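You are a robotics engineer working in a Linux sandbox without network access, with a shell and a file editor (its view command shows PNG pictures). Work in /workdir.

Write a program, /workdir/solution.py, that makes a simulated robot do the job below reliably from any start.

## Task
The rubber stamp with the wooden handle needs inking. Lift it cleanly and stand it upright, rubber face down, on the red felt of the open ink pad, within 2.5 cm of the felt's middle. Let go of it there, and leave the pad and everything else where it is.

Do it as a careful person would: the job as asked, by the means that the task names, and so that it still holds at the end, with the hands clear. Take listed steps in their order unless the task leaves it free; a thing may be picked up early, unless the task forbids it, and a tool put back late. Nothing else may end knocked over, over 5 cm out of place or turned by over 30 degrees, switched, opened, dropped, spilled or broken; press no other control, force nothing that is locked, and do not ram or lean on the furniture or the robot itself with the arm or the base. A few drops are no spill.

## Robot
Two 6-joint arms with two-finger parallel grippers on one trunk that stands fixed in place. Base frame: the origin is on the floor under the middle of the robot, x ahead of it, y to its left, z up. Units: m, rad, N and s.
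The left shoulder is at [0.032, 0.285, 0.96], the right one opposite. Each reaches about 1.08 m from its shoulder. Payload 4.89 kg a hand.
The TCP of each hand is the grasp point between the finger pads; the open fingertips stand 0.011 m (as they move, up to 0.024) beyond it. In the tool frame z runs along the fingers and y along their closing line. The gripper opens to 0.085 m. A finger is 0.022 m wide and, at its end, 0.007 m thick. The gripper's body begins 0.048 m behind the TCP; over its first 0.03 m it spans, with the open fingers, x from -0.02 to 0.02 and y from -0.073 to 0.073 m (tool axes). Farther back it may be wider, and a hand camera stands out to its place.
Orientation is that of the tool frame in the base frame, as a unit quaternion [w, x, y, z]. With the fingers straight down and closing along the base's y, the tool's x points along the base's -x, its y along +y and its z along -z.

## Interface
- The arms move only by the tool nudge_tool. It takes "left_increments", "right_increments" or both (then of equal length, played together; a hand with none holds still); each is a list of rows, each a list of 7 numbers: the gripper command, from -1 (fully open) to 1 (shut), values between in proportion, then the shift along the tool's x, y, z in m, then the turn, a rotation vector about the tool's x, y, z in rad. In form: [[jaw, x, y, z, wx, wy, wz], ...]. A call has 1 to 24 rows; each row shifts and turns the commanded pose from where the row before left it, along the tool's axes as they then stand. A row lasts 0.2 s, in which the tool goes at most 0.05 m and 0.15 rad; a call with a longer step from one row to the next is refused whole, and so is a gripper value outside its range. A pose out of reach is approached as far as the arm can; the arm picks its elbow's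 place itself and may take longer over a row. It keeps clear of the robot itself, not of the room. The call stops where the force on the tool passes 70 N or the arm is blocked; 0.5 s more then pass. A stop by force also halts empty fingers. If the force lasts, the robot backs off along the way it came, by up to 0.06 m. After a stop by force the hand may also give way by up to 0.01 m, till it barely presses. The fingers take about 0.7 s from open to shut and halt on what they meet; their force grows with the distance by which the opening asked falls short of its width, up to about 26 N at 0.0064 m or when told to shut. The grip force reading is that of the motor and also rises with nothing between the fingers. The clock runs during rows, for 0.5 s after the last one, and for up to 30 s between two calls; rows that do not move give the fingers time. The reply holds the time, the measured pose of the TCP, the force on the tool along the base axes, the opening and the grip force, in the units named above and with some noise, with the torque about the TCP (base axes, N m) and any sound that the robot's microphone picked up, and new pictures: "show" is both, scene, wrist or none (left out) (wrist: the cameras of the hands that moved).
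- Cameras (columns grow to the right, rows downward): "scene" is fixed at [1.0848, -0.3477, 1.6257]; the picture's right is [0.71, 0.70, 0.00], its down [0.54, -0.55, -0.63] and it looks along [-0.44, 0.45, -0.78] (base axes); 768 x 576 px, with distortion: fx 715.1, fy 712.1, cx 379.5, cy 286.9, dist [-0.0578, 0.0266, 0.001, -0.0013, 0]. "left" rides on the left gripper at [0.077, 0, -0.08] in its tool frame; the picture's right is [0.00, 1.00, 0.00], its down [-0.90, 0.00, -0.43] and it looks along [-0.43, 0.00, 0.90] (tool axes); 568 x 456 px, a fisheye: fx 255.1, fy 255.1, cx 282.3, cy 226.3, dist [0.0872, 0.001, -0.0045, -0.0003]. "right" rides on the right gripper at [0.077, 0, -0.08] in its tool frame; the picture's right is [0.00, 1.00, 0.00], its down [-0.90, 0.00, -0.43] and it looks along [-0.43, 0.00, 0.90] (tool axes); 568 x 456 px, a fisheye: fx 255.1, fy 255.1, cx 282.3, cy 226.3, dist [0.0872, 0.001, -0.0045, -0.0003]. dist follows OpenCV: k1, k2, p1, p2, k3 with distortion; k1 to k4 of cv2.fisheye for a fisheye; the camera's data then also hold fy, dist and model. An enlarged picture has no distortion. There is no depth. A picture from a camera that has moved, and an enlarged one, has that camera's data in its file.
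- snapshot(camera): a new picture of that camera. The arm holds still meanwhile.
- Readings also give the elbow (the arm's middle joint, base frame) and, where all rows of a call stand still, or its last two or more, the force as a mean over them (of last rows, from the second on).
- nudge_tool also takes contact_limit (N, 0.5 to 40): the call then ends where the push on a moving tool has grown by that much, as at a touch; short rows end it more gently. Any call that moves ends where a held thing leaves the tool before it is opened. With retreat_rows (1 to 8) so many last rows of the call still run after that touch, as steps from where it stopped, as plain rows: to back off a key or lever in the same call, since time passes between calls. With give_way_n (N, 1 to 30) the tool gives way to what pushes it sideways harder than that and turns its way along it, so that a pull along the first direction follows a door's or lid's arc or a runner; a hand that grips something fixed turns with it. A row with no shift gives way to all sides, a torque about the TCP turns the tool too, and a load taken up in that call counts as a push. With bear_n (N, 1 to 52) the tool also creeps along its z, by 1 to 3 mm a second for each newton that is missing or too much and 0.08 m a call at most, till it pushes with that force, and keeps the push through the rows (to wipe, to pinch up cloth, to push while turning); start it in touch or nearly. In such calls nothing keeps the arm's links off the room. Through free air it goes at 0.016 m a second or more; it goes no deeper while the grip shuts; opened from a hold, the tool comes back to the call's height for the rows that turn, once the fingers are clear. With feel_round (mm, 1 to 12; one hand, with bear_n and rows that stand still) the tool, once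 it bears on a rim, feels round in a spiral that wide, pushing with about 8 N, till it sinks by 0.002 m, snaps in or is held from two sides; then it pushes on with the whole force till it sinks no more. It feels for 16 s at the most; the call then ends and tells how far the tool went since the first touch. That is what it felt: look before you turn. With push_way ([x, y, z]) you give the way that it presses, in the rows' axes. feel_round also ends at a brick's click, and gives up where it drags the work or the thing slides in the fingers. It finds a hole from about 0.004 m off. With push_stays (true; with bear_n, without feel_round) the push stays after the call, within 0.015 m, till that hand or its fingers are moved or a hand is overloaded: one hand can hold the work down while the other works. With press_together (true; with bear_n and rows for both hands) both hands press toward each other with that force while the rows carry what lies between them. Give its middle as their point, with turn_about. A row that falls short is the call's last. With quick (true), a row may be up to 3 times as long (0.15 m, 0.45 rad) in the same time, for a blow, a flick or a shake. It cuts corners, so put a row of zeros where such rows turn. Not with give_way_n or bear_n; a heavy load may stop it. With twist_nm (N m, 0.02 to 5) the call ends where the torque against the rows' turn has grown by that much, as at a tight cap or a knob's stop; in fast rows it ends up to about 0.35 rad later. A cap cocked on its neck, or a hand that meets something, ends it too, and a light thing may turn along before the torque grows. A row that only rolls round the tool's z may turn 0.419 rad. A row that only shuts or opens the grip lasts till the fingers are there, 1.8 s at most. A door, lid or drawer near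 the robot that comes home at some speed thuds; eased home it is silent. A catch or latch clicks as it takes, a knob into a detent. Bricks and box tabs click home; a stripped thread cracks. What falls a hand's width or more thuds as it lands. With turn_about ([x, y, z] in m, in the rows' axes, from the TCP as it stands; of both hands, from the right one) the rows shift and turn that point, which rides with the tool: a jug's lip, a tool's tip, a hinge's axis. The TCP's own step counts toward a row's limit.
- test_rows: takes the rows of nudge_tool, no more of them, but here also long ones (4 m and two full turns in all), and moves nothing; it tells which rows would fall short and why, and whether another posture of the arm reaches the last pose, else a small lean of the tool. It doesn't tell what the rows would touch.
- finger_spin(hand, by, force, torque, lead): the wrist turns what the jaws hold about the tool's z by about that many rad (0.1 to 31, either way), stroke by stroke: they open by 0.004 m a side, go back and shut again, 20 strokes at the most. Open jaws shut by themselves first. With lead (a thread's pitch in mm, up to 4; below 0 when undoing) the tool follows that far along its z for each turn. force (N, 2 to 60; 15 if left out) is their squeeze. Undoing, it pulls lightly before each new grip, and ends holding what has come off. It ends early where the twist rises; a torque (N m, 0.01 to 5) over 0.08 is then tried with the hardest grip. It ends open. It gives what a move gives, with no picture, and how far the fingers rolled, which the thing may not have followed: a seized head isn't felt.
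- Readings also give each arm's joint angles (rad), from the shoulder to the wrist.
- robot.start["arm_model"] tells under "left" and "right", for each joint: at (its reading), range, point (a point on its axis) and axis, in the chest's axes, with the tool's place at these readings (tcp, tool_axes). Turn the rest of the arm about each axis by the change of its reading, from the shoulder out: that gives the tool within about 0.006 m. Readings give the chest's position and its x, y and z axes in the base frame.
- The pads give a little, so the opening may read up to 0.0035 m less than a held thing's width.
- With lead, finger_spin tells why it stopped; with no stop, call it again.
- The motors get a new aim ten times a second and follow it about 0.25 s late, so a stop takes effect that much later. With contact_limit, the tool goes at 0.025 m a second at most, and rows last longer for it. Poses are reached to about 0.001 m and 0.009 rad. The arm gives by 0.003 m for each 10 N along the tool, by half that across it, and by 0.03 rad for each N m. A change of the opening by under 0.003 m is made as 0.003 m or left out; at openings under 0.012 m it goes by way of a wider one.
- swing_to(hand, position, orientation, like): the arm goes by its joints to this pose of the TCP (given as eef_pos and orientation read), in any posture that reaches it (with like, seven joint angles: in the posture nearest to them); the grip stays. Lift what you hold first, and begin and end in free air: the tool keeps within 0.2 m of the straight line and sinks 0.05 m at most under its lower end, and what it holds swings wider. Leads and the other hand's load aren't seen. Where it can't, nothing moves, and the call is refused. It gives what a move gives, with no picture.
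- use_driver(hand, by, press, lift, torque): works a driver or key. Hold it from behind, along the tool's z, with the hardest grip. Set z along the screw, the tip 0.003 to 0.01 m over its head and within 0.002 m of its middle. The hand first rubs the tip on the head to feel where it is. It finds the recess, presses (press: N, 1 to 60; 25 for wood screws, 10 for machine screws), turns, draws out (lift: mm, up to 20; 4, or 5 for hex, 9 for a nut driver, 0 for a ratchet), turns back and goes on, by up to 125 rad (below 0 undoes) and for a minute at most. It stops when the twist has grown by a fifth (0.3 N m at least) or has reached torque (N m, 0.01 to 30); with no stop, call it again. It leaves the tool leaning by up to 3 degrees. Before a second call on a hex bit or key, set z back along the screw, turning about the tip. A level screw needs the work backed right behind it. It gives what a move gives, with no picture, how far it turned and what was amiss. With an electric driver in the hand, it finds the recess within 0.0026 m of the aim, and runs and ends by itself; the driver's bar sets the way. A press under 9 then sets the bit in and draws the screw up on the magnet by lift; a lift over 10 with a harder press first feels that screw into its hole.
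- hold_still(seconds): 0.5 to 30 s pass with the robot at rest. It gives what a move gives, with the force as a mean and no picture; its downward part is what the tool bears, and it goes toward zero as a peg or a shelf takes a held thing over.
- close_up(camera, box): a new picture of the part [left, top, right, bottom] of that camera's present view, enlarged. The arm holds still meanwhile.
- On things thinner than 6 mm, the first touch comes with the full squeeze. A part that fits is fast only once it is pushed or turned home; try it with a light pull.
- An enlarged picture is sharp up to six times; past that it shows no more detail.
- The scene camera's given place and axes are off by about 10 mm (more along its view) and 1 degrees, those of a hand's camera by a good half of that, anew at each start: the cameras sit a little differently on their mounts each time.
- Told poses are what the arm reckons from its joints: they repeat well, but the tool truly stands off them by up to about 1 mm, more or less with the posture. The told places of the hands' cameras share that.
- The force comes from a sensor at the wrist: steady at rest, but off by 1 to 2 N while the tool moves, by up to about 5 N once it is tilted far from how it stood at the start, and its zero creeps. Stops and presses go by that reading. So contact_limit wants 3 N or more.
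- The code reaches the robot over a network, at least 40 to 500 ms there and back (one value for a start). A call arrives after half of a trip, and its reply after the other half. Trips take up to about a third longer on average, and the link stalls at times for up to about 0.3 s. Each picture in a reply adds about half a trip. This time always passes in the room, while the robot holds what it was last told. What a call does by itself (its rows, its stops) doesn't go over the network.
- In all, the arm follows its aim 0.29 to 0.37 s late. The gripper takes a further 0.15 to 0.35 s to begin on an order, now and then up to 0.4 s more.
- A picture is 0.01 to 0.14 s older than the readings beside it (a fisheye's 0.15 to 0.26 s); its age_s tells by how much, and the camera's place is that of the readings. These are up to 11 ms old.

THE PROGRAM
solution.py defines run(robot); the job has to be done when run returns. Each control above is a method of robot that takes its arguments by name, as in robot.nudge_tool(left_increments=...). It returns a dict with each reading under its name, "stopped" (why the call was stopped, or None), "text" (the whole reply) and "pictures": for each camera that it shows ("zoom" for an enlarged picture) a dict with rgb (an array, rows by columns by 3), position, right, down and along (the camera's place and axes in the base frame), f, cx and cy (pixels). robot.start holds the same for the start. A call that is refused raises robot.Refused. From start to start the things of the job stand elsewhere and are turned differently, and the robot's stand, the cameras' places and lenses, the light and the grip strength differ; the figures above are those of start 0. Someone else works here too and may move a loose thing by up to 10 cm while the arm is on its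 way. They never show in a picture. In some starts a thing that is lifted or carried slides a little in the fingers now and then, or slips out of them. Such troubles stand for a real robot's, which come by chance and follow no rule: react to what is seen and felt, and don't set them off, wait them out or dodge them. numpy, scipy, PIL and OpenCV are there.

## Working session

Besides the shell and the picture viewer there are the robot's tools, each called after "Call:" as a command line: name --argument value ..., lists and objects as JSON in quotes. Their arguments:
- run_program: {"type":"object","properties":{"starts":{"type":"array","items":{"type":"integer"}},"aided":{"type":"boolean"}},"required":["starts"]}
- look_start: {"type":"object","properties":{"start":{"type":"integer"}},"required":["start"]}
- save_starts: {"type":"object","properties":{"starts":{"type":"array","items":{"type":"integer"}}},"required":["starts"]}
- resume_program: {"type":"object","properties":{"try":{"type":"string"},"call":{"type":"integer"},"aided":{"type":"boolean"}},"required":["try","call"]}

Start 0 reads:
time_s: 0.0
left_eef_pos: [0.5291, 0.1854, 1.1024]
left_orientation: [0.0, 0.0, 1.0, 0.0]
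left_wrist_force: [0.0, 0.0, 0.0]
left_wrist_torque: [0.0, 0.0, 0.0]
left_grip_width: 0.0853
left_grip_force: 0.1
left_joint angles: [0.206, 0.04, 0.0, 1.634, 1.674, 1.571, 0.206]
left_elbow: [0.0752, 0.4099, 1.3849]
right_eef_pos: [0.6115, -0.1821, 1.0936]
right_orientation: [0.0, 0.0, 1.0, 0.0]
right_wrist_force: [0.0, 0.0, 0.0]
right_wrist_torque: [0.0, 0.0, 0.0]
right_grip_width: 0.0853
right_grip_force: 0.1
right_joint angles: [0.182, 0.227, 0.0, 1.442, 1.669, 1.571, 0.182]
right_elbow: [0.153, -0.396, 1.374]
chest position: [0.0, -0.0, 0.96]
chest axes: [[1.0, 0.0, 0.0], [0.0, 1.0, 0.0], [0.0, 0.0, 1.0]]
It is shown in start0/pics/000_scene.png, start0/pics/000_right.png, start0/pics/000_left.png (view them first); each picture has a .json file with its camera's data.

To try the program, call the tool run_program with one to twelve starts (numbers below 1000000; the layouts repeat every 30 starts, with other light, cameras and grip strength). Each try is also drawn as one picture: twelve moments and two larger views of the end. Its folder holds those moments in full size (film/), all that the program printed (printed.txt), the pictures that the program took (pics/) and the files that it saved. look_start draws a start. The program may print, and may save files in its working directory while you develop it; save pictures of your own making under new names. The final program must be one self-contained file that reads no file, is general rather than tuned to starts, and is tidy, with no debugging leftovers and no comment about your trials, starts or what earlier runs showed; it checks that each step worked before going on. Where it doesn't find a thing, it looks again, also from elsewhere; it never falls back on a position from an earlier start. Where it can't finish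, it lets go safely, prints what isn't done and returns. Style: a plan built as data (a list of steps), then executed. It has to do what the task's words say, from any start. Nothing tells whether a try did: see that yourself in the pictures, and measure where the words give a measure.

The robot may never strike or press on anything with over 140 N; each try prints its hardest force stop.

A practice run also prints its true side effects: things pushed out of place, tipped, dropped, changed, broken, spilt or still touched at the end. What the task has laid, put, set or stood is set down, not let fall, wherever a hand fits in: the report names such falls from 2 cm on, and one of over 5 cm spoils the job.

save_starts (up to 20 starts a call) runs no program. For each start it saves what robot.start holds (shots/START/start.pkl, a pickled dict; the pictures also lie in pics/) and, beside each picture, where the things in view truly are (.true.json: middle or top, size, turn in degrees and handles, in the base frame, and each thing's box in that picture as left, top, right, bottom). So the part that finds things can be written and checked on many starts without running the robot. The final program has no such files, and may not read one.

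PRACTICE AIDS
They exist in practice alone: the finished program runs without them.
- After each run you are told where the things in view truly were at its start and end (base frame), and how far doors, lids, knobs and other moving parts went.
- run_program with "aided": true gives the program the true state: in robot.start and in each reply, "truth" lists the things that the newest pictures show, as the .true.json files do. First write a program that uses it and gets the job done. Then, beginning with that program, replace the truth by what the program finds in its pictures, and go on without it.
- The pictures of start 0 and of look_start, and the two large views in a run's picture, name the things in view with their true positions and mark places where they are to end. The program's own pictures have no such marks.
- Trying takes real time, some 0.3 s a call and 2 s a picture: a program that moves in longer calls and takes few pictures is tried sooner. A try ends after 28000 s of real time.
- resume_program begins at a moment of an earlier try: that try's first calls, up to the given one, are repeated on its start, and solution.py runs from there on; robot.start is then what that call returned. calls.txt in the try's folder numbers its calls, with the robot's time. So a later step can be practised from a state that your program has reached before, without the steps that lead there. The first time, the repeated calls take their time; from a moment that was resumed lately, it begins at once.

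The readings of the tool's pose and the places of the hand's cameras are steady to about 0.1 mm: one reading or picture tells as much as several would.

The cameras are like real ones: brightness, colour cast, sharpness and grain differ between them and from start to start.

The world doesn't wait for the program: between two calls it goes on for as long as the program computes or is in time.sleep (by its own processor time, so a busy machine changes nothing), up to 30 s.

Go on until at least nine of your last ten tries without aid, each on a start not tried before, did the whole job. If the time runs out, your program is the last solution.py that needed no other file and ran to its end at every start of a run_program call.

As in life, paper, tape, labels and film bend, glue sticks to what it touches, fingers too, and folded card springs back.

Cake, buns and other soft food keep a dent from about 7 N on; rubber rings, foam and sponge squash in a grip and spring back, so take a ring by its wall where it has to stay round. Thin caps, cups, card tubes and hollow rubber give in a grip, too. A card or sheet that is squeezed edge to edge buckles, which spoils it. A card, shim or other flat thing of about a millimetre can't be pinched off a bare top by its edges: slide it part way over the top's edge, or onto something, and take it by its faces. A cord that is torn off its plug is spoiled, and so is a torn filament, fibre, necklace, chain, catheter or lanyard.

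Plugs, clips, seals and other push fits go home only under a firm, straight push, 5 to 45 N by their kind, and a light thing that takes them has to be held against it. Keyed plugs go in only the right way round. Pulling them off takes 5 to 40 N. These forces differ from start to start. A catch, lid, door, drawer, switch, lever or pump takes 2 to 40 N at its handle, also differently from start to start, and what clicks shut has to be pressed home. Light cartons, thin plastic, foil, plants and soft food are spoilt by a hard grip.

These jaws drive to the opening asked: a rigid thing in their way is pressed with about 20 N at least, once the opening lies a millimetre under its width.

```bash
cd /workdir; ls -laR . | head -50; cat start0/pics/*.json
```

```text
.:
total 16
drwxr-xr-x  4 agent agent 4096 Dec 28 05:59 .
drwxr-xr-x 22 root  root  4096 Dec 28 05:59 ..
drwxr-xr-x  2 agent agent 4096 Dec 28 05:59 pics
drwxr-xr-x  3 agent agent 4096 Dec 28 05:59 start0

./pics:
total 8
drwxr-xr-x 2 agent agent 4096 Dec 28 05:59 .
drwxr-xr-x 4 agent agent 4096 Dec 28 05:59 ..

./start0:
total 12
drwxr-xr-x 3 agent agent 4096 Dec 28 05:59 .
drwxr-xr-x 4 agent agent 4096 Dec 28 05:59 ..
drwxr-xr-x 2 agent agent 4096 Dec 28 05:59 pics

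./start0/pics:
total 1180
drwxr-xr-x 2 agent agent   4096 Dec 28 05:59 .
drwxr-xr-x 3 agent agent   4096 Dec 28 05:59 ..
-rw-r--r-- 1 agent agent    268 Jan  1  1970 000_left.json
-rw-r--r-- 1 agent agent 281934 Jan  1  1970 000_left.png
-rw-r--r-- 1 agent agent    272 Jan  1  1970 000_right.json
-rw-r--r-- 1 agent agent 281034 Jan  1  1970 000_right.png
-rw-r--r-- 1 agent agent    276 Jan  1  1970 000_scene.json
-rw-r--r-- 1 agent agent 622566 Jan  1  1970 000_scene.png
{"position": [0.4517, 0.1856, 1.1817], "right": [-0.0007, 1.0, 0.0], "down": [0.9038, 0.0006, 0.4278], "along": [0.4278, 0.0003, -0.9038], "f": 255.1, "cx": 282.3, "cy": 226.3, "fy": 255.1, "dist": [0.0872, 0.001, -0.0045, -0.0003], "model": "fisheye", "age_s": 0.206}{"position": [0.5354, -0.1824, 1.1738], "right": [-0.0009, 1.0, 0.0005], "down": [0.9039, 0.0005, 0.4277], "along": [0.4277, 0.0008, -0.9039], "f": 255.1, "cx": 282.3, "cy": 226.3, "fy": 255.1, "dist": [0.0872, 0.001, -0.0045, -0.0003], "model": "fisheye", "age_s": 0.245}{"position": [1.0848, -0.3477, 1.6257], "right": [0.7131, 0.7011, 0.0], "down": [0.5448, -0.5541, -0.6294], "along": [-0.4413, 0.4488, -0.7771], "f": 715.1, "cx": 379.5, "cy": 286.9, "fy": 712.1, "dist": [-0.0578, 0.0266, 0.001, -0.0013, 0], "model": "radial", "age_s": 0.091}
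```

View /workdir/start0/pics/000_scene.png

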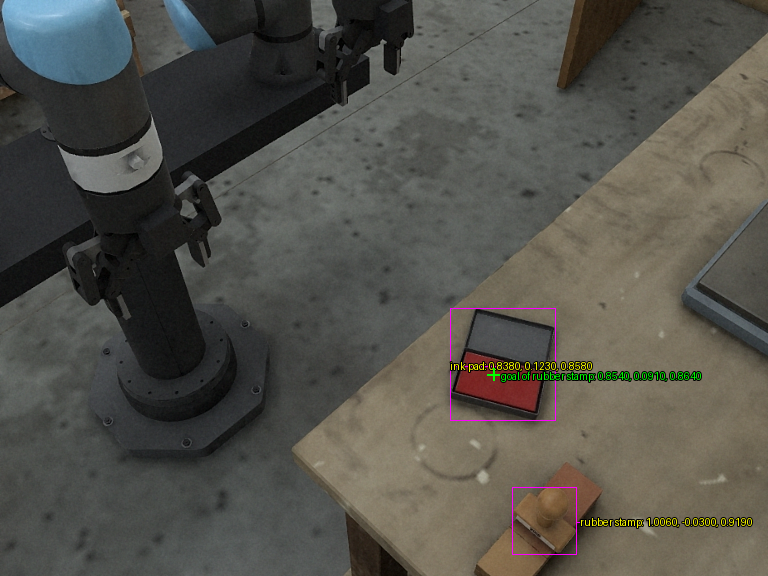

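View /workdir/start0/pics/000_right.png

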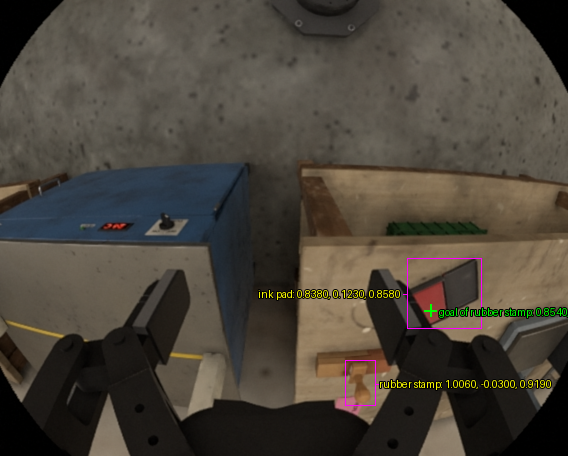

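View /workdir/start0/pics/000_left.png

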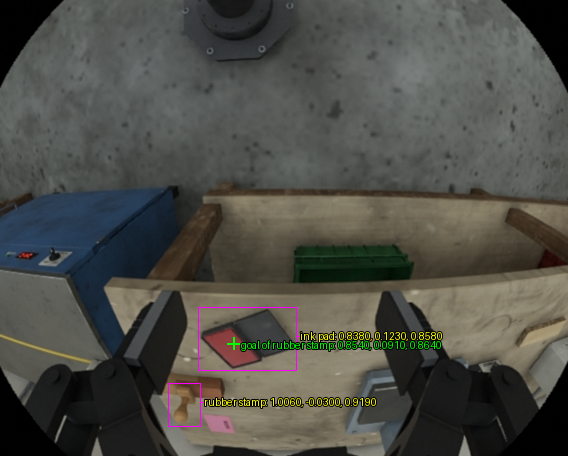

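Call:
save_starts --starts '[0,1,2,3,4,5,6,7,8,9,10,11,12,13,14,15,16,17,18,19]'

```text
shots/0: start.pkl, pics/000_scene.true.json, pics/000_right.true.json, pics/000_left.true.json
shots/1: start.pkl, pics/000_scene.true.json, pics/000_right.true.json, pics/000_left.true.json
shots/2: start.pkl, pics/000_scene.true.json, pics/000_right.true.json, pics/000_left.true.json
shots/3: start.pkl, pics/000_scene.true.json, pics/000_right.true.json, pics/000_left.true.json
shots/4: start.pkl, pics/000_scene.true.json, pics/000_right.true.json, pics/000_left.true.json
shots/5: start.pkl, pics/000_scene.true.json, pics/000_right.true.json, pics/000_left.true.json
shots/6: start.pkl, pics/000_scene.true.json, pics/000_right.true.json, pics/000_left.true.json
shots/7: start.pkl, pics/000_scene.true.json, pics/000_right.true.json, pics/000_left.true.json
shots/8: start.pkl, pics/000_scene.true.json, pics/000_right.true.json, pics/000_left.true.json
shots/9: start.pkl, pics/000_scene.true.json, pics/000_right.true.json, pics/000_left.true.json
shots/10: start.pkl, pics/000_scene.true.json, pics/000_right.true.json, pics/000_left.true.json
shots/11: start.pkl, pics/000_scene.true.json, pics/000_right.true.json, pics/000_left.true.json
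shots/12: start.pkl, pics/000_scene.true.json, pics/000_right.true.json, pics/000_left.true.json
shots/13: start.pkl, pics/000_scene.true.json, pics/000_right.true.json, pics/000_left.true.json
shots/14: start.pkl, pics/000_scene.true.json, pics/000_right.true.json, pics/000_left.true.json
shots/15: start.pkl, pics/000_scene.true.json, pics/000_right.true.json, pics/000_left.true.json
shots/16: start.pkl, pics/000_scene.true.json, pics/000_right.true.json, pics/000_left.true.json
shots/17: start.pkl, pics/000_scene.true.json, pics/000_right.true.json, pics/000_left.true.json
shots/18: start.pkl, pics/000_scene.true.json, pics/000_right.true.json, pics/000_left.true.json
shots/19: start.pkl, pics/000_scene.true.json, pics/000_right.true.json, pics/000_left.true.json
```

```bash
cd /workdir; ls shots/0 shots/0/pics; cat shots/0/pics/000_scene.true.json; echo; python3 -c "
import pickle
s=pickle.load(open('shots/0/start.pkl','rb'))
for k,v in s.items():
    if k=='pictures':
        for c,p in v.items(): print(c,{a:(b if a!='rgb' else b.shape) for a,b in p.items()})
    else: print(k,repr(v))
"; nproc; python3 -V; pip list 2>/dev/null
```

```text
shots/0:
pics
start.pkl

shots/0/pics:
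000_left.json
000_left.png
000_left.true.json
000_right.json
000_right.png
000_right.true.json
000_scene.json
000_scene.png
000_scene.true.json
{"time_s": 0.0, "things": [{"name": "rubber stamp", "centre": [1.006, -0.03, 0.919], "size": [0.062, 0.032, 0.078], "yaw": 0.0, "tilt": 0, "foot_top_z": [0.88, 0.958], "handles": [[1.006, -0.03, 0.941]], "box": [512, 487, 576, 554]}, {"name": "ink pad", "top": [0.854, 0.091, 0.864], "size": [0.096, 0.058], "yaw": 27.0}, {"name": "ink pad", "centre": [0.838, 0.123, 0.858], "size": [0.11, 0.144, 0.016], "yaw": 27.0, "tilt": 0, "foot_top_z": [0.85, 0.866], "box": [450, 308, 555, 420]}]}
stopped None
text 'time_s: 0.0\nleft_eef_pos: [0.5291, 0.1854, 1.1024]\nleft_orientation: [0.0, 0.0, 1.0, 0.0]\nleft_wrist_force: [0.0, 0.0, 0.0]\nleft_wrist_torque: [0.0, 0.0, 0.0]\nleft_grip_width: 0.0853\nleft_grip_force: 0.1\nleft_joint angles: [0.206, 0.04, 0.0, 1.634, 1.674, 1.571, 0.206]\nleft_elbow: [0.0752, 0.4099, 1.3849]\nright_eef_pos: [0.6115, -0.1821, 1.0936]\nright_orientation: [0.0, 0.0, 1.0, 0.0]\nright_wrist_force: [0.0, 0.0, 0.0]\nright_wrist_torque: [0.0, 0.0, 0.0]\nright_grip_width: 0.0853\nright_grip_force: 0.1\nright_joint angles: [0.182, 0.227, 0.0, 1.442, 1.669, 1.571, 0.182]\nright_elbow: [0.153, -0.396, 1.374]\nchest position: [0.0, -0.0, 0.96]\nchest axes: [[1.0, 0.0, 0.0], [0.0, 1.0, 0.0], [0.0, 0.0, 1.0]]'
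time_s 0.0
left_eef_pos [0.5291, 0.1854, 1.1024]
left_orientation [0.0, 0.0, 1.0, 0.0]
left_wrist_force [0.0, 0.0, 0.0]
left_wrist_torque [0.0, 0.0, 0.0]
left_grip_width 0.0853
left_grip_force 0.1
left_joint angles [0.206, 0.04, 0.0, 1.634, 1.674, 1.571, 0.206]
left_elbow [0.0752, 0.4099, 1.3849]
right_eef_pos [0.6115, -0.1821, 1.0936]
right_orientation [0.0, 0.0, 1.0, 0.0]
right_wrist_force [0.0, 0.0, 0.0]
right_wrist_torque [0.0, 0.0, 0.0]
right_grip_width 0.0853
right_grip_force 0.1
right_joint angles [0.182, 0.227, 0.0, 1.442, 1.669, 1.571, 0.182]
right_elbow [0.153, -0.396, 1.374]
chest position [0.0, -0.0, 0.96]
chest axes [[1.0, 0.0, 0.0], [0.0, 1.0, 0.0], [0.0, 0.0, 1.0]]
scene {'position': array([ 1.0848, -0.3477,  1.6257]), 'right': array([0.7131, 0.7011, 0.    ]), 'down': array([ 0.5448, -0.5541, -0.6294]), 'along': array([-0.4413,  0.4488, -0.7771]), 'f': 715.1, 'cx': 379.5, 'cy': 286.9, 'fy': 712.1, 'dist': array([-0.0578,  0.0266,  0.001 , -0.0013,  0.    ]), 'model': 'radial', 'age_s': 0.091, 'rgb': (576, 768, 3)}
right {'position': array([ 0.5354, -0.1824,  1.1738]), 'right': array([-9.e-04,  1.e+00,  5.e-04]), 'down': array([9.039e-01, 5.000e-04, 4.277e-01]), 'along': array([ 4.277e-01,  8.000e-04, -9.039e-01]), 'f': 255.1, 'cx': 282.3, 'cy': 226.3, 'fy': 255.1, 'dist': array([ 0.0872,  0.001 , -0.0045, -0.0003]), 'model': 'fisheye', 'age_s': 0.245, 'rgb': (456, 568, 3)}
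left {'position': array([0.4517, 0.1856, 1.1817]), 'right': array([-7.e-04,  1.e+00,  0.e+00]), 'down': array([9.038e-01, 6.000e-04, 4.278e-01]), 'along': array([ 4.278e-01,  3.000e-04, -9.038e-01]), 'f': 255.1, 'cx': 282.3, 'cy': 226.3, 'fy': 255.1, 'dist': array([ 0.0872,  0.001 , -0.0045, -0.0003]), 'model': 'fisheye', 'age_s': 0.206, 'rgb': (456, 568, 3)}
arm_model {'left': {'at': [0.20543, 0.04032, 0.0, 1.6331, 1.67325, 1.57062, 0.20543], 'range': [[-2.96706, 2.96706], [-1.65806, 1.95477], [0.0, 0.0], [0.03491, 2.86234], [-1.15192, 4.76475], [-2.96706, 2.96706], [-3.05433, 3.05433]], 'point': [[0.06, 0.42, 0.0], [0.0318, 0.2849, 0.0], [0.0318, 0.2849, 0.0], [0.0753, 0.4097, 0.4247], [0.4571, 0.3301, 0.3845], [0.4312, 0.2058, 0.3845], [0.529, 0.1853, 0.2844]], 'axis': [[0.0, 0.0, -1.0], [0.204, 0.979, 0.0], [0.0, 0.0, 0.0], [0.204, 0.979, 0.0], [-0.204, -0.979, 0.0], [0.979, -0.204, -0.0003], [0.0003, 0.0001, 1.0]], 'slides': [False, False, False, False, False, False, False], 'tcp': [0.529, 0.1853, 0.1424], 'tool_axes': [[-1.0, 0.0, 0.0003], [0.0, 1.0, -0.0001], [-0.0003, -0.0001, -1.0]]}, 'right': {'at': [0.18221, 0.22654, 0.0, 1.44234, 1.66836, 1.57062, 0.18204], 'range': [[-2.96706, 2.96706], [-1.65806, 1.95477], [0.0, 0.0], [0.03491, 2.86234], [-1.15192, 4.76475], [-2.96706, 2.96706], [-3.05433, 3.05433]], 'point': [[0.06, -0.42, 0.0], [0.035, -0.2843, 0.0], [0.035, -0.2843, 0.0], [0.1526, -0.3958, 0.4141], [0.5363, -0.3251, 0.3758], [0.5133, -0.2002, 0.3758], [0.6116, -0.1821, 0.2757]], 'axis': [[0.0, 0.0, 1.0], [-0.1812, 0.9835, 0.0], [0.0, 0.0, 0.0], [-0.1812, 0.9835, 0.0], [0.1812, -0.9835, 0.0], [-0.9835, -0.1812, 0.0004], [-0.0004, 0.0, -1.0]], 'slides': [False, False, False, False, False, False, False], 'tcp': [0.6115, -0.1821, 0.1337], 'tool_axes': [[-1.0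, -0.0001, 0.0004], [-0.0001, 1.0, 0.0], [-0.0004, 0.0, -1.0]]}}
2
Python 3.13.15
```

Call:
save_starts --starts '[20,21,22,23,24,25,26,27,28,29]'

```text
shots/20: start.pkl, pics/000_scene.true.json, pics/000_right.true.json, pics/000_left.true.json
shots/21: start.pkl, pics/000_scene.true.json, pics/000_right.true.json, pics/000_left.true.json
shots/22: start.pkl, pics/000_scene.true.json, pics/000_right.true.json, pics/000_left.true.json
shots/23: start.pkl, pics/000_scene.true.json, pics/000_right.true.json, pics/000_left.true.json
shots/24: start.pkl, pics/000_scene.true.json, pics/000_right.true.json, pics/000_left.true.json
shots/25: start.pkl, pics/000_scene.true.json, pics/000_right.true.json, pics/000_left.true.json
shots/26: start.pkl, pics/000_scene.true.json, pics/000_right.true.json, pics/000_left.true.json
shots/27: start.pkl, pics/000_scene.true.json, pics/000_right.true.json, pics/000_left.true.json
shots/28: start.pkl, pics/000_scene.true.json, pics/000_right.true.json, pics/000_left.true.json
shots/29: start.pkl, pics/000_scene.true.json, pics/000_right.true.json, pics/000_left.true.json
```

```bash
cd /workdir; python3 -c "
import pickle,json,glob
for i in range(30):
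    try: s=pickle.load(open(f'shots/{i}/start.pkl','rb'))
    except: continue
    print(i, s['left_eef_pos'], s['right_eef_pos'], s['chest position'], s['pictures']['scene']['position'], s['pictures']['scene']['along'])
    for t in json.load(open(f'shots/{i}/pics/000_scene.true.json'))['things']: print('    ',t)
"; python3 -c "
import numpy,scipy,cv2,PIL;print(numpy.__version__,scipy.__version__,cv2.__version__,PIL.__version__)"
```

```text
0 [0.5291, 0.1854, 1.1024] [0.6115, -0.1821, 1.0936] [0.0, -0.0, 0.96] [ 1.0848 -0.3477  1.6257] [-0.4413  0.4488 -0.7771]
     {'name': 'rubber stamp', 'centre': [1.006, -0.03, 0.919], 'size': [0.062, 0.032, 0.078], 'yaw': 0.0, 'tilt': 0, 'foot_top_z': [0.88, 0.958], 'handles': [[1.006, -0.03, 0.941]], 'box': [512, 487, 576, 554]}
     {'name': 'ink pad', 'top': [0.854, 0.091, 0.864], 'size': [0.096, 0.058], 'yaw': 27.0}
     {'name': 'ink pad', 'centre': [0.838, 0.123, 0.858], 'size': [0.11, 0.144, 0.016], 'yaw': 27.0, 'tilt': 0, 'foot_top_z': [0.85, 0.866], 'box': [450, 308, 555, 420]}
1 [0.5578, 0.4193, 1.1109] [0.5396, -0.1519, 1.1036] [-0.0001, -0.0001, 0.96] [ 1.1958 -0.326   1.4924] [-0.6291  0.5112 -0.5856]
     {'name': 'rubber stamp', 'centre': [0.92, 0.06, 0.919], 'size': [0.062, 0.032, 0.078], 'yaw': 0.0, 'tilt': 0, 'foot_top_z': [0.88, 0.958], 'handles': [[0.92, 0.06, 0.941]], 'box': [466, 457, 531, 540]}
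     {'name': 'ink pad', 'top': [0.879, 0.276, 0.864], 'size': [0.096, 0.058], 'yaw': 87.0}
     {'name': 'ink pad', 'centre': [0.843, 0.278, 0.858], 'size': [0.11, 0.144, 0.016], 'yaw': 87.0, 'tilt': 0, 'foot_top_z': [0.85, 0.866], 'box': [503, 345, 652, 451]}
2 [0.5128, 0.2267, 1.1418] [0.5454, -0.1279, 1.0884] [-0.0, 0.0002, 0.9599] [1.0569 0.6564 1.4299] [-0.4613 -0.6458 -0.6083]
     {'name': 'rubber stamp', 'centre': [0.787, -0.08, 0.919], 'size': [0.062, 0.032, 0.078], 'yaw': 0.0, 'tilt': 0, 'foot_top_z': [0.88, 0.958], 'handles': [[0.787, -0.08, 0.941]], 'box': [225, 223, 269, 277]}
     {'name': 'ink pad', 'top': [0.871, 0.264, 0.864], 'size': [0.096, 0.058], 'yaw': -162.0}
     {'name': 'half-lap joint sample', 'centre': [0.787, -0.08, 0.865], 'size': [0.16, 0.05, 0.03], 'yaw': 90.0, 'tilt': 0, 'foot_top_z': [0.85, 0.88], 'box': [212, 241, 289, 315]}
3 [0.4969, 0.2595, 1.0917] [0.5252, -0.1967, 1.0886] [-0.0, -0.0001, 0.9601] [1.0947 0.5015 1.699 ] [-0.369  -0.3973 -0.8402]
     {'name': 'rubber stamp', 'centre': [0.92, -0.043, 0.919], 'size': [0.062, 0.032, 0.078], 'yaw': 0.0, 'tilt': 0, 'foot_top_z': [0.88, 0.958], 'handles': [[0.92, -0.043, 0.941]], 'box': [241, 280, 276, 319]}
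     {'name': 'ink pad', 'top': [1.08, 0.223, 0.864], 'size': [0.096, 0.058], 'yaw': 126.0}
4 [0.5507, 0.1055, 1.0874] [0.6416, -0.4394, 1.1031] [0.0, 0.0001, 0.9601] [1.1664 0.402  1.4772] [-0.5189 -0.5915 -0.6172]
     {'name': 'rubber stamp', 'centre': [0.833, -0.13, 0.919], 'size': [0.062, 0.032, 0.078], 'yaw': 0.0, 'tilt': 0, 'foot_top_z': [0.88, 0.958], 'handles': [[0.833, -0.13, 0.941]], 'box': [270, 294, 324, 360]}
     {'name': 'ink pad', 'top': [1.001, -0.11, 0.864], 'size': [0.096, 0.058], 'yaw': -29.0}
     {'name': 'strapping machine switch switch', 'centre': [0.749, -0.52, 0.72], 'handles': [[0.741, -0.52, 0.72]], 'moves': 'turns', 'axis': [1.0, 0.0, 0.0], 'pivot': [0.76, -0.52, 0.72], 'now': -0.0, 'shut_open': [0.0, 90.0]}
     {'name': 'half-lap joint sample', 'centre': [0.833, -0.13, 0.865], 'size': [0.16, 0.05, 0.03], 'yaw': 90.0, 'tilt': 0, 'foot_top_z': [0.85, 0.88], 'box': [247, 304, 355, 406]}
5 [0.5068, 0.3276, 1.1537] [0.5471, -0.1229, 1.106] [0.0002, -0.0001, 0.9601] [ 0.9083 -0.4413  1.5521] [-0.278   0.7021 -0.6556]
     {'name': 'rubber stamp', 'centre': [0.867, -0.03, 0.919], 'size': [0.062, 0.032, 0.078], 'yaw': 0.0, 'tilt': 0, 'foot_top_z': [0.88, 0.958], 'handles': [[0.867, -0.03, 0.941]], 'box': [464, 470, 531, 541]}
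     {'name': 'ink pad', 'top': [0.918, 0.218, 0.864], 'size': [0.096, 0.058], 'yaw': -81.0}
     {'name': 'half-lap joint sample', 'centre': [0.867, -0.03, 0.865], 'size': [0.16, 0.05, 0.03], 'yaw': 90.0, 'tilt': 0, 'foot_top_z': [0.85, 0.88], 'box': [449, 455, 538, 583]}
6 [0.5095, 0.2337, 1.1734] [0.543, -0.3164, 1.1461] [-0.0, -0.0, 0.9599] [ 0.9775 -0.5937  1.6504] [-0.3045  0.655  -0.6915]
     {'name': 'rubber stamp', 'centre': [1.042, -0.13, 0.919], 'size': [0.062, 0.032, 0.078], 'yaw': 0.0, 'tilt': 0, 'foot_top_z': [0.88, 0.958], 'handles': [[1.042, -0.13, 0.941]], 'box': [571, 482, 627, 540]}
     {'name': 'ink pad', 'top': [0.951, 0.03, 0.864], 'size': [0.096, 0.058], 'yaw': 42.0}
7 [0.5065, 0.2403, 1.0729] [0.5155, -0.2202, 1.1033] [-0.0001, -0.0001, 0.96] [1.2036 0.5293 1.4317] [-0.5585 -0.5608 -0.6112]
     {'name': 'rubber stamp', 'centre': [0.941, -0.08, 0.919], 'size': [0.062, 0.032, 0.078], 'yaw': 0.0, 'tilt': 0, 'foot_top_z': [0.88, 0.958], 'handles': [[0.941, -0.08, 0.941]], 'box': [182, 284, 233, 347]}
     {'name': 'ink pad', 'top': [0.922, 0.195, 0.864], 'size': [0.096, 0.058], 'yaw': -34.0}
8 [0.6007, 0.2511, 1.1106] [0.5506, -0.2787, 1.1736] [0.0002, -0.0001, 0.9599] [ 1.0292 -0.4992  1.6512] [-0.3914  0.5208 -0.7587]
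     {'name': 'rubber stamp', 'centre': [1.013, -0.13, 0.919], 'size': [0.062, 0.032, 0.078], 'yaw': 0.0, 'tilt': 0, 'foot_top_z': [0.88, 0.958], 'handles': [[1.013, -0.13, 0.941]], 'box': [534, 495, 596, 557]}
     {'name': 'ink pad', 'top': [0.864, 0.171, 0.864], 'size': [0.096, 0.058], 'yaw': -83.0}
     {'name': 'ink pad', 'centre': [0.9, 0.175, 0.858], 'size': [0.11, 0.144, 0.016], 'yaw': -83.0, 'tilt': 0, 'foot_top_z': [0.85, 0.866], 'box': [528, 281, 647, 377]}
     {'name': 'thickness gauge lever', 'centre': [0.979, 0.348, 1.226], 'handles': [[0.936, 0.348, 1.287]], 'moves': 'turns', 'axis': [0.0, -1.0, 0.0], 'pivot': [1.05, 0.364, 1.125], 'now': -0.0, 'shut_open': [0.0, 70.0], 'box': [755, -4, 770, 50]}
     {'name': 'thickness gauge probe', 'centre': [1.01, 0.4, 1.123], 'moves': 'slides', 'axis': [0.0, 0.0, -1.0], 'now': -0.0, 'shut_open': [0.0, 0.07], 'box': [739, 170, 772, 219]}
9 [0.526, 0.1939, 1.1582] [0.5276, -0.1867, 1.1093] [0.0002, 0.0001, 0.9602] [ 1.325  -0.2704  1.3933] [-0.7902  0.3871 -0.475 ]
     {'name': 'rubber stamp', 'centre': [0.862, -0.08, 0.919], 'size': [0.062, 0.032, 0.078], 'yaw': 0.0, 'tilt': 0, 'foot_top_z': [0.88, 0.958], 'handles': [[0.862, -0.08, 0.941]], 'box': [320, 443, 375, 538]}
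     {'name': 'ink pad', 'top': [0.866, 0.17, 0.864], 'size': [0.096, 0.058], 'yaw': -32.0}
     {'name': 'half-lap joint sample', 'centre': [0.862, -0.08, 0.865], 'size': [0.16, 0.05, 0.03], 'yaw': 90.0, 'tilt': 0, 'foot_top_z': [0.85, 0.88], 'box': [254, 470, 436, 583]}
10 [0.5359, 0.1664, 1.0983] [0.6004, -0.4176, 1.1393] [0.0003, 0.0002, 0.96] [1.3828 0.1243 1.5359] [-0.7206 -0.2112 -0.6604]
     {'name': 'rubber stamp', 'centre': [0.832, -0.13, 0.919], 'size': [0.062, 0.032, 0.078], 'yaw': 0.0, 'tilt': 0, 'foot_top_z': [0.88, 0.958], 'handles': [[0.832, -0.13, 0.941]], 'box': [303, 313, 339, 374]}
     {'name': 'ink pad', 'top': [0.98, -0.143, 0.864], 'size': [0.096, 0.058], 'yaw': 16.0}
11 [0.5733, 0.4155, 1.0801] [0.5419, -0.1433, 1.1323] [0.0001, -0.0, 0.9601] [ 0.7776 -0.5323  1.5004] [-0.09    0.8185 -0.5674]
     {'name': 'rubber stamp', 'centre': [0.87, 0.053, 0.919], 'size': [0.062, 0.032, 0.078], 'yaw': 0.0, 'tilt': 0, 'foot_top_z': [0.88, 0.958], 'handles': [[0.87, 0.053, 0.941]], 'box': [492, 392, 550, 455]}
     {'name': 'ink pad', 'top': [0.975, 0.256, 0.864], 'size': [0.096, 0.058], 'yaw': 126.0}
     {'name': 'thickness gauge lever', 'centre': [0.979, 0.398, 1.226], 'handles': [[0.936, 0.398, 1.287]], 'moves': 'turns', 'axis': [0.0, -1.0, 0.0], 'pivot': [1.05, 0.414, 1.125], 'now': -0.0, 'shut_open': [0.0, 70.0], 'box': [569, -8, 676, 153]}
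     {'name': 'thickness gauge probe', 'centre': [1.01, 0.45, 1.123], 'moves': 'slides', 'axis': [0.0, 0.0, -1.0], 'now': -0.0, 'shut_open': [0.0, 0.07], 'box': [598, 22, 650, 215]}
12 [0.6106, 0.193, 1.1249] [0.4716, -0.3029, 1.142] [0.0002, 0.0002, 0.96] [ 0.992  -0.503   1.7104] [-0.3419  0.5044 -0.7929]
     {'name': 'rubber stamp', 'centre': [0.923, -0.08, 0.919], 'size': [0.062, 0.032, 0.078], 'yaw': 0.0, 'tilt': 0, 'foot_top_z': [0.88, 0.958], 'handles': [[0.923, -0.08, 0.941]], 'box': [501, 398, 553, 450]}
     {'name': 'ink pad', 'top': [1.035, -0.072, 0.864], 'size': [0.096, 0.058], 'yaw': 174.0}
     {'name': 'thickness gauge lever', 'centre': [0.979, 0.398, 1.226], 'handles': [[0.936, 0.398, 1.287]], 'moves': 'turns', 'axis': [0.0, -1.0, 0.0], 'pivot': [1.05, 0.414, 1.125], 'now': -0.0, 'shut_open': [0.0, 70.0], 'box': [745, -4, 770, 69]}
13 [0.5206, 0.2081, 1.1553] [0.5343, -0.1662, 1.0808] [-0.0002, 0.0002, 0.96] [1.2911 0.2996 1.5482] [-0.6055 -0.3003 -0.737 ]
     {'name': 'rubber stamp', 'centre': [0.897, -0.13, 0.919], 'size': [0.062, 0.032, 0.078], 'yaw': 0.0, 'tilt': 0, 'foot_top_z': [0.88, 0.958], 'handles': [[0.897, -0.13, 0.941]], 'box': [204, 298, 248, 357]}
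     {'name': 'ink pad', 'top': [0.939, 0.206, 0.864], 'size': [0.096, 0.058], 'yaw': -123.0}
     {'name': 'half-lap joint sample', 'centre': [0.897, -0.13, 0.865], 'size': [0.16, 0.05, 0.03], 'yaw': 90.0, 'tilt': 0, 'foot_top_z': [0.85, 0.88], 'box': [171, 309, 289, 386]}
14 [0.5579, 0.349, 1.0667] [0.5457, -0.1263, 1.1259] [-0.0001, -0.0, 0.9599] [ 0.8283 -0.5039  1.4529] [-0.2184  0.8042 -0.5528]
     {'name': 'rubber stamp', 'centre': [0.87, 0.026, 0.919], 'size': [0.062, 0.032, 0.078], 'yaw': 0.0, 'tilt': 0, 'foot_top_z': [0.88, 0.958], 'handles': [[0.87, 0.026, 0.941]], 'box': [525, 442, 590, 518]}
     {'name': 'ink pad', 'top': [0.838, 0.289, 0.864], 'size': [0.096, 0.058], 'yaw': 21.0}
     {'name': 'ink pad', 'centre': [0.825, 0.323, 0.858], 'size': [0.11, 0.144, 0.016], 'yaw': 21.0, 'tilt': 0, 'foot_top_z': [0.85, 0.866], 'box': [481, 309, 589, 382]}
     {'name': 'half-lap joint sample', 'centre': [0.87, 0.026, 0.865], 'size': [0.16, 0.05, 0.03], 'yaw': 90.0, 'tilt': 0, 'foot_top_z': [0.85, 0.88], 'box': [521, 443, 584, 583]}
15 [0.594, 0.3616, 1.12] [0.5381, -0.1543, 1.1101] [-0.0001, -0.0002, 0.9601] [ 1.3031 -0.1489  1.5605] [-0.6685  0.2162 -0.7116]
     {'name': 'rubber stamp', 'centre': [0.978, -0.08, 0.919], 'size': [0.062, 0.032, 0.078], 'yaw': 0.0, 'tilt': 0, 'foot_top_z': [0.88, 0.958], 'handles': [[0.978, -0.08, 0.941]], 'box': [327, 468, 369, 539]}
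     {'name': 'ink pad', 'top': [0.793, 0.191, 0.864], 'size': [0.096, 0.058], 'yaw': -129.0}
     {'name': 'ink pad', 'centre': [0.821, 0.168, 0.858], 'size': [0.11, 0.144, 0.016], 'yaw': -129.0, 'tilt': 0, 'foot_top_z': [0.85, 0.866], 'box': [439, 308, 545, 415]}
16 [0.5185, 0.2132, 1.1274] [0.6608, -0.3161, 1.1022] [-0.0001, 0.0, 0.9602] [1.2488 0.4934 1.8173] [-0.5163 -0.4076 -0.7532]
     {'name': 'rubber stamp', 'centre': [0.805, -0.13, 0.919], 'size': [0.062, 0.032, 0.078], 'yaw': 0.0, 'tilt': 0, 'foot_top_z': [0.88, 0.958], 'handles': [[0.805, -0.13, 0.941]], 'box': [231, 302, 271, 352]}
     {'name': 'ink pad', 'top': [0.763, 0.155, 0.864], 'size': [0.096, 0.058], 'yaw': 31.0}
     {'name': 'half-lap joint sample', 'centre': [0.805, -0.13, 0.865], 'size': [0.16, 0.05, 0.03], 'yaw': 90.0, 'tilt': 0, 'foot_top_z': [0.85, 0.88], 'box': [207, 304, 300, 382]}
     {'name': 'ink pad', 'centre': [0.744, 0.186, 0.858], 'size': [0.11, 0.144, 0.016], 'yaw': 31.0, 'tilt': 0, 'foot_top_z': [0.85, 0.866], 'box': [382, 385, 476, 459]}
     {'name': 'strapping machine switch switch', 'centre': [0.699, -0.52, 0.72], 'handles': [[0.691, -0.52, 0.72]], 'moves': 'turns', 'axis': [1.0, 0.0, 0.0], 'pivot': [0.71, -0.52, 0.72], 'now': -0.0, 'shut_open': [0.0, 90.0]}
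17 [0.538, 0.1571, 1.1693] [0.6075, -0.2837, 1.0767] [0.0001, -0.0, 0.9599] [ 1.2007 -0.4338  1.6477] [-0.5212  0.441  -0.7306]
     {'name': 'rubber stamp', 'centre': [0.838, -0.08, 0.919], 'size': [0.062, 0.032, 0.078], 'yaw': 0.0, 'tilt': 0, 'foot_top_z': [0.88, 0.958], 'handles': [[0.838, -0.08, 0.941]], 'box': [390, 358, 435, 415]}
     {'name': 'ink pad', 'top': [1.05, -0.036, 0.864], 'size': [0.096, 0.058], 'yaw': 3.0}
     {'name': 'half-lap joint sample', 'centre': [0.838, -0.08, 0.865], 'size': [0.16, 0.05, 0.03], 'yaw': 90.0, 'tilt': 0, 'foot_top_z': [0.85, 0.88], 'box': [356, 356, 466, 452]}
     {'name': 'strapping machine switch switch', 'centre': [0.749, -0.47, 0.72], 'handles': [[0.741, -0.47, 0.72]], 'moves': 'turns', 'axis': [1.0, 0.0, 0.0], 'pivot': [0.76, -0.47, 0.72], 'now': -0.0, 'shut_open': [0.0, 90.0]}
18 [0.4962, 0.2606, 1.1042] [0.5359, -0.1641, 1.0698] [-0.0, 0.0001, 0.96] [ 1.1477 -0.3966  1.5762] [-0.4685  0.5522 -0.6897]
     {'name': 'rubber stamp', 'centre': [0.903, -0.13, 0.919], 'size': [0.062, 0.032, 0.078], 'yaw': 0.0, 'tilt': 0, 'foot_top_z': [0.88, 0.958], 'handles': [[0.903, -0.13, 0.941]], 'box': [345, 480, 404, 549]}
     {'name': 'ink pad', 'top': [1.021, 0.173, 0.864], 'size': [0.096, 0.058], 'yaw': 94.0}
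     {'name': 'half-lap joint sample', 'centre': [0.903, -0.13, 0.865], 'size': [0.16, 0.05, 0.03], 'yaw': 90.0, 'tilt': 0, 'foot_top_z': [0.85, 0.88], 'box': [306, 465, 438, 583]}
19 [0.4845, 0.2812, 1.1126] [0.5702, -0.2468, 1.0993] [0.0002, -0.0001, 0.9601] [1.1736 0.4315 1.6577] [-0.4577 -0.4364 -0.7746]
     {'name': 'rubber stamp', 'centre': [1.065, -0.08, 0.919], 'size': [0.062, 0.032, 0.078], 'yaw': 0.0, 'tilt': 0, 'foot_top_z': [0.88, 0.958], 'handles': [[1.065, -0.08, 0.941]], 'box': [149, 362, 197, 415]}
     {'name': 'ink pad', 'top': [0.941, 0.144, 0.864], 'size': [0.096, 0.058], 'yaw': -47.0}
20 [0.5779, 0.2158, 1.0718] [0.4858, -0.2796, 1.1417] [-0.0, 0.0001, 0.96] [ 0.8332 -0.7003  1.4555] [-0.2017  0.8148 -0.5436]
     {'name': 'rubber stamp', 'centre': [0.943, -0.08, 0.919], 'size': [0.062, 0.032, 0.078], 'yaw': 0.0, 'tilt': 0, 'foot_top_z': [0.88, 0.958], 'handles': [[0.943, -0.08, 0.941]], 'box': [571, 380, 629, 448]}
     {'name': 'ink pad', 'top': [0.838, -0.023, 0.864], 'size': [0.096, 0.058], 'yaw': 108.0}
     {'name': 'ink pad', 'centre': [0.804, -0.034, 0.858], 'size': [0.11, 0.144, 0.016], 'yaw': 108.0, 'tilt': 0, 'foot_top_z': [0.85, 0.866], 'box': [415, 366, 549, 441]}
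21 [0.5613, 0.3652, 1.1507] [0.5468, -0.1231, 1.137] [-0.0, 0.0002, 0.9599] [ 1.3609 -0.0248  1.5767] [-0.7091  0.2075 -0.6739]
     {'name': 'rubber stamp', 'centre': [0.876, -0.03, 0.919], 'size': [0.062, 0.032, 0.078], 'yaw': 0.0, 'tilt': 0, 'foot_top_z': [0.88, 0.958], 'handles': [[0.876, -0.03, 0.941]], 'box': [241, 424, 279, 495]}
     {'name': 'ink pad', 'top': [0.976, 0.333, 0.864], 'size': [0.096, 0.058], 'yaw': 180.0}
     {'name': 'half-lap joint sample', 'centre': [0.876, -0.03, 0.865], 'size': [0.16, 0.05, 0.03], 'yaw': 90.0, 'tilt': 0, 'foot_top_z': [0.85, 0.88], 'box': [189, 439, 337, 521]}
22 [0.6006, 0.1771, 1.1269] [0.5292, -0.1842, 1.127] [0.0001, 0.0001, 0.9599] [ 1.0083 -0.4043  1.5994] [-0.4123  0.4889 -0.7687]
     {'name': 'rubber stamp', 'centre': [0.956, -0.08, 0.919], 'size': [0.062, 0.032, 0.078], 'yaw': 0.0, 'tilt': 0, 'foot_top_z': [0.88, 0.958], 'handles': [[0.956, -0.08, 0.941]], 'box': [518, 490, 586, 560]}
     {'name': 'ink pad', 'top': [0.805, 0.048, 0.864], 'size': [0.096, 0.058], 'yaw': 113.0}
     {'name': 'ink pad', 'centre': [0.772, 0.034, 0.858], 'size': [0.11, 0.144, 0.016], 'yaw': 113.0, 'tilt': 0, 'foot_top_z': [0.85, 0.866], 'box': [397, 330, 532, 432]}
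23 [0.5159, 0.2193, 1.1191] [0.6569, -0.254, 1.0909] [-0.0, -0.0001, 0.96] [1.041  0.5546 1.4843] [-0.384  -0.6212 -0.6831]
     {'name': 'rubber stamp', 'centre': [0.959, -0.08, 0.919], 'size': [0.062, 0.032, 0.078], 'yaw': 0.0, 'tilt': 0, 'foot_top_z': [0.88, 0.958], 'handles': [[0.959, -0.08, 0.941]], 'box': [162, 281, 214, 340]}
     {'name': 'ink pad', 'top': [0.838, 0.212, 0.864], 'size': [0.096, 0.058], 'yaw': 128.0}
     {'name': 'ink pad', 'centre': [0.809, 0.19, 0.858], 'size': [0.11, 0.144, 0.016], 'yaw': 128.0, 'tilt': 0, 'foot_top_z': [0.85, 0.866], 'box': [322, 379, 452, 499]}
     {'name': 'half-lap joint sample', 'centre': [0.959, -0.08, 0.865], 'size': [0.16, 0.05, 0.03], 'yaw': 90.0, 'tilt': 0, 'foot_top_z': [0.85, 0.88], 'box': [155, 291, 233, 387]}
     {'name': 'strapping machine switch switch', 'centre': [0.699, -0.47, 0.72], 'handles': [[0.691, -0.47, 0.72]], 'moves': 'turns', 'axis': [1.0, 0.0, 0.0], 'pivot': [0.71, -0.47, 0.72], 'now': -0.0, 'shut_open': [0.0, 90.0]}
24 [0.5248, 0.1968, 1.0901] [0.5458, -0.2566, 1.1571] [0.0001, 0.0001, 0.9601] [ 1.2609 -0.4376  1.5123] [-0.6481  0.3915 -0.6532]
     {'name': 'rubber stamp', 'centre': [1.021, -0.13, 0.919], 'size': [0.062, 0.032, 0.078], 'yaw': 0.0, 'tilt': 0, 'foot_top_z': [0.88, 0.958], 'handles': [[1.021, -0.13, 0.941]], 'box': [489, 485, 554, 567]}
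     {'name': 'ink pad', 'top': [0.906, -0.115, 0.864], 'size': [0.096, 0.058], 'yaw': 70.0}
25 [0.5617, 0.2609, 1.1395] [0.499, -0.2558, 1.1569] [-0.0, 0.0002, 0.96] [ 1.1989 -0.0231  1.6184] [-0.6379  0.0259 -0.7696]
     {'name': 'rubber stamp', 'centre': [0.848, -0.13, 0.919], 'size': [0.062, 0.032, 0.078], 'yaw': 0.0, 'tilt': 0, 'foot_top_z': [0.88, 0.958], 'handles': [[0.848, -0.13, 0.941]], 'box': [230, 436, 269, 504]}
     {'name': 'ink pad', 'top': [0.826, 0.085, 0.864], 'size': [0.096, 0.058], 'yaw': -35.0}
     {'name': 'ink pad', 'centre': [0.847, 0.115, 0.858], 'size': [0.11, 0.144, 0.016], 'yaw': -35.0, 'tilt': 0, 'foot_top_z': [0.85, 0.866], 'box': [398, 411, 559, 559]}
26 [0.4928, 0.267, 1.1494] [0.5326, -0.1748, 1.0696] [0.0001, -0.0001, 0.9601] [ 1.1063 -0.2942  1.5807] [-0.5449  0.446  -0.71  ]
     {'name': 'rubber stamp', 'centre': [0.815, -0.13, 0.919], 'size': [0.062, 0.032, 0.078], 'yaw': 0.0, 'tilt': 0, 'foot_top_z': [0.88, 0.958], 'handles': [[0.815, -0.13, 0.941]], 'box': [308, 461, 361, 530]}
     {'name': 'ink pad', 'top': [0.824, 0.274, 0.864], 'size': [0.096, 0.058], 'yaw': -50.0}
     {'name': 'half-lap joint sample', 'centre': [0.815, -0.13, 0.865], 'size': [0.16, 0.05, 0.03], 'yaw': 90.0, 'tilt': 0, 'foot_top_z': [0.85, 0.88], 'box': [262, 449, 404, 576]}
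27 [0.5228, 0.4145, 1.0795] [0.4111, -0.5584, 1.1577] [-0.0001, 0.0001, 0.96] [ 0.8965 -0.645   1.754 ] [-0.4368  0.5506 -0.7114]
     {'name': 'rubber stamp', 'centre': [0.73, -0.08, 0.919], 'size': [0.062, 0.032, 0.078], 'yaw': 0.0, 'tilt': 0, 'foot_top_z': [0.88, 0.958], 'handles': [[0.73, -0.08, 0.941]], 'box': [495, 395, 535, 439]}
     {'name': 'ink pad', 'top': [0.744, 0.336, 0.864], 'size': [0.096, 0.058], 'yaw': -113.0}
     {'name': 'ink pad', 'centre': [0.777, 0.322, 0.858], 'size': [0.11, 0.144, 0.016], 'yaw': -113.0, 'tilt': 0, 'foot_top_z': [0.85, 0.866], 'box': [586, 279, 673, 346]}
28 [0.5034, 0.2453, 1.165] [0.5508, -0.1036, 1.0937] [-0.0001, -0.0001, 0.9602] [1.2028 0.3569 1.4998] [-0.6279 -0.3421 -0.6991]
     {'name': 'rubber stamp', 'centre': [0.879, -0.03, 0.919], 'size': [0.062, 0.032, 0.078], 'yaw': 0.0, 'tilt': 0, 'foot_top_z': [0.88, 0.958], 'handles': [[0.879, -0.03, 0.941]], 'box': [174, 344, 232, 419]}
     {'name': 'ink pad', 'top': [0.791, 0.272, 0.864], 'size': [0.096, 0.058], 'yaw': 15.0}
     {'name': 'half-lap joint sample', 'centre': [0.879, -0.03, 0.865], 'size': [0.16, 0.05, 0.03], 'yaw': 90.0, 'tilt': 0, 'foot_top_z': [0.85, 0.88], 'box': [134, 354, 281, 459]}
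     {'name': 'ink pad', 'centre': [0.781, 0.307, 0.858], 'size': [0.11, 0.144, 0.016], 'yaw': 15.0, 'tilt': 0, 'foot_top_z': [0.85, 0.866], 'box': [450, 410, 599, 536]}
29 [0.529, 0.1853, 1.0842] [0.5229, -0.2018, 1.1681] [0.0001, 0.0, 0.9601] [1.2207 0.0952 1.6666] [-0.5662 -0.0819 -0.8202]
     {'name': 'rubber stamp', 'centre': [0.813, -0.08, 0.919], 'size': [0.062, 0.032, 0.078], 'yaw': 0.0, 'tilt': 0, 'foot_top_z': [0.88, 0.958], 'handles': [[0.813, -0.08, 0.941]], 'box': [277, 320, 304, 366]}
     {'name': 'ink pad', 'top': [0.999, -0.026, 0.864], 'size': [0.096, 0.058], 'yaw': -98.0}
     {'name': 'half-lap joint sample', 'centre': [0.813, -0.08, 0.865], 'size': [0.16, 0.05, 0.03], 'yaw': 90.0, 'tilt': 0, 'foot_top_z': [0.85, 0.88], 'box': [239, 330, 343, 379]}
2.3.5 1.16.1 4.12.0 12.3.0
```

```bash
cd /workdir; mkdir -p dev; cat > dev/montage.py <<'E'
import pickle,cv2,numpy as np,sys
for k in range(5):
    ims=[]
    for i in range(6*k,6*k+6):
        s=pickle.load(open(f'shots/{i}/start.pkl','rb'))
        im=s['pictures']['scene']['rgb'][:,:,::-1].copy()
        cv2.putText(im,str(i),(10,30),0,1,(0,255,255),2)
        ims.append(im)
    cv2.imwrite(f'dev/m{k}.png',np.vstack([np.hstack(ims[0:2]),np.hstack(ims[2:4]),np.hstack(ims[4:6])]))
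E
python3 dev/montage.py
```

```text
(no output)
```

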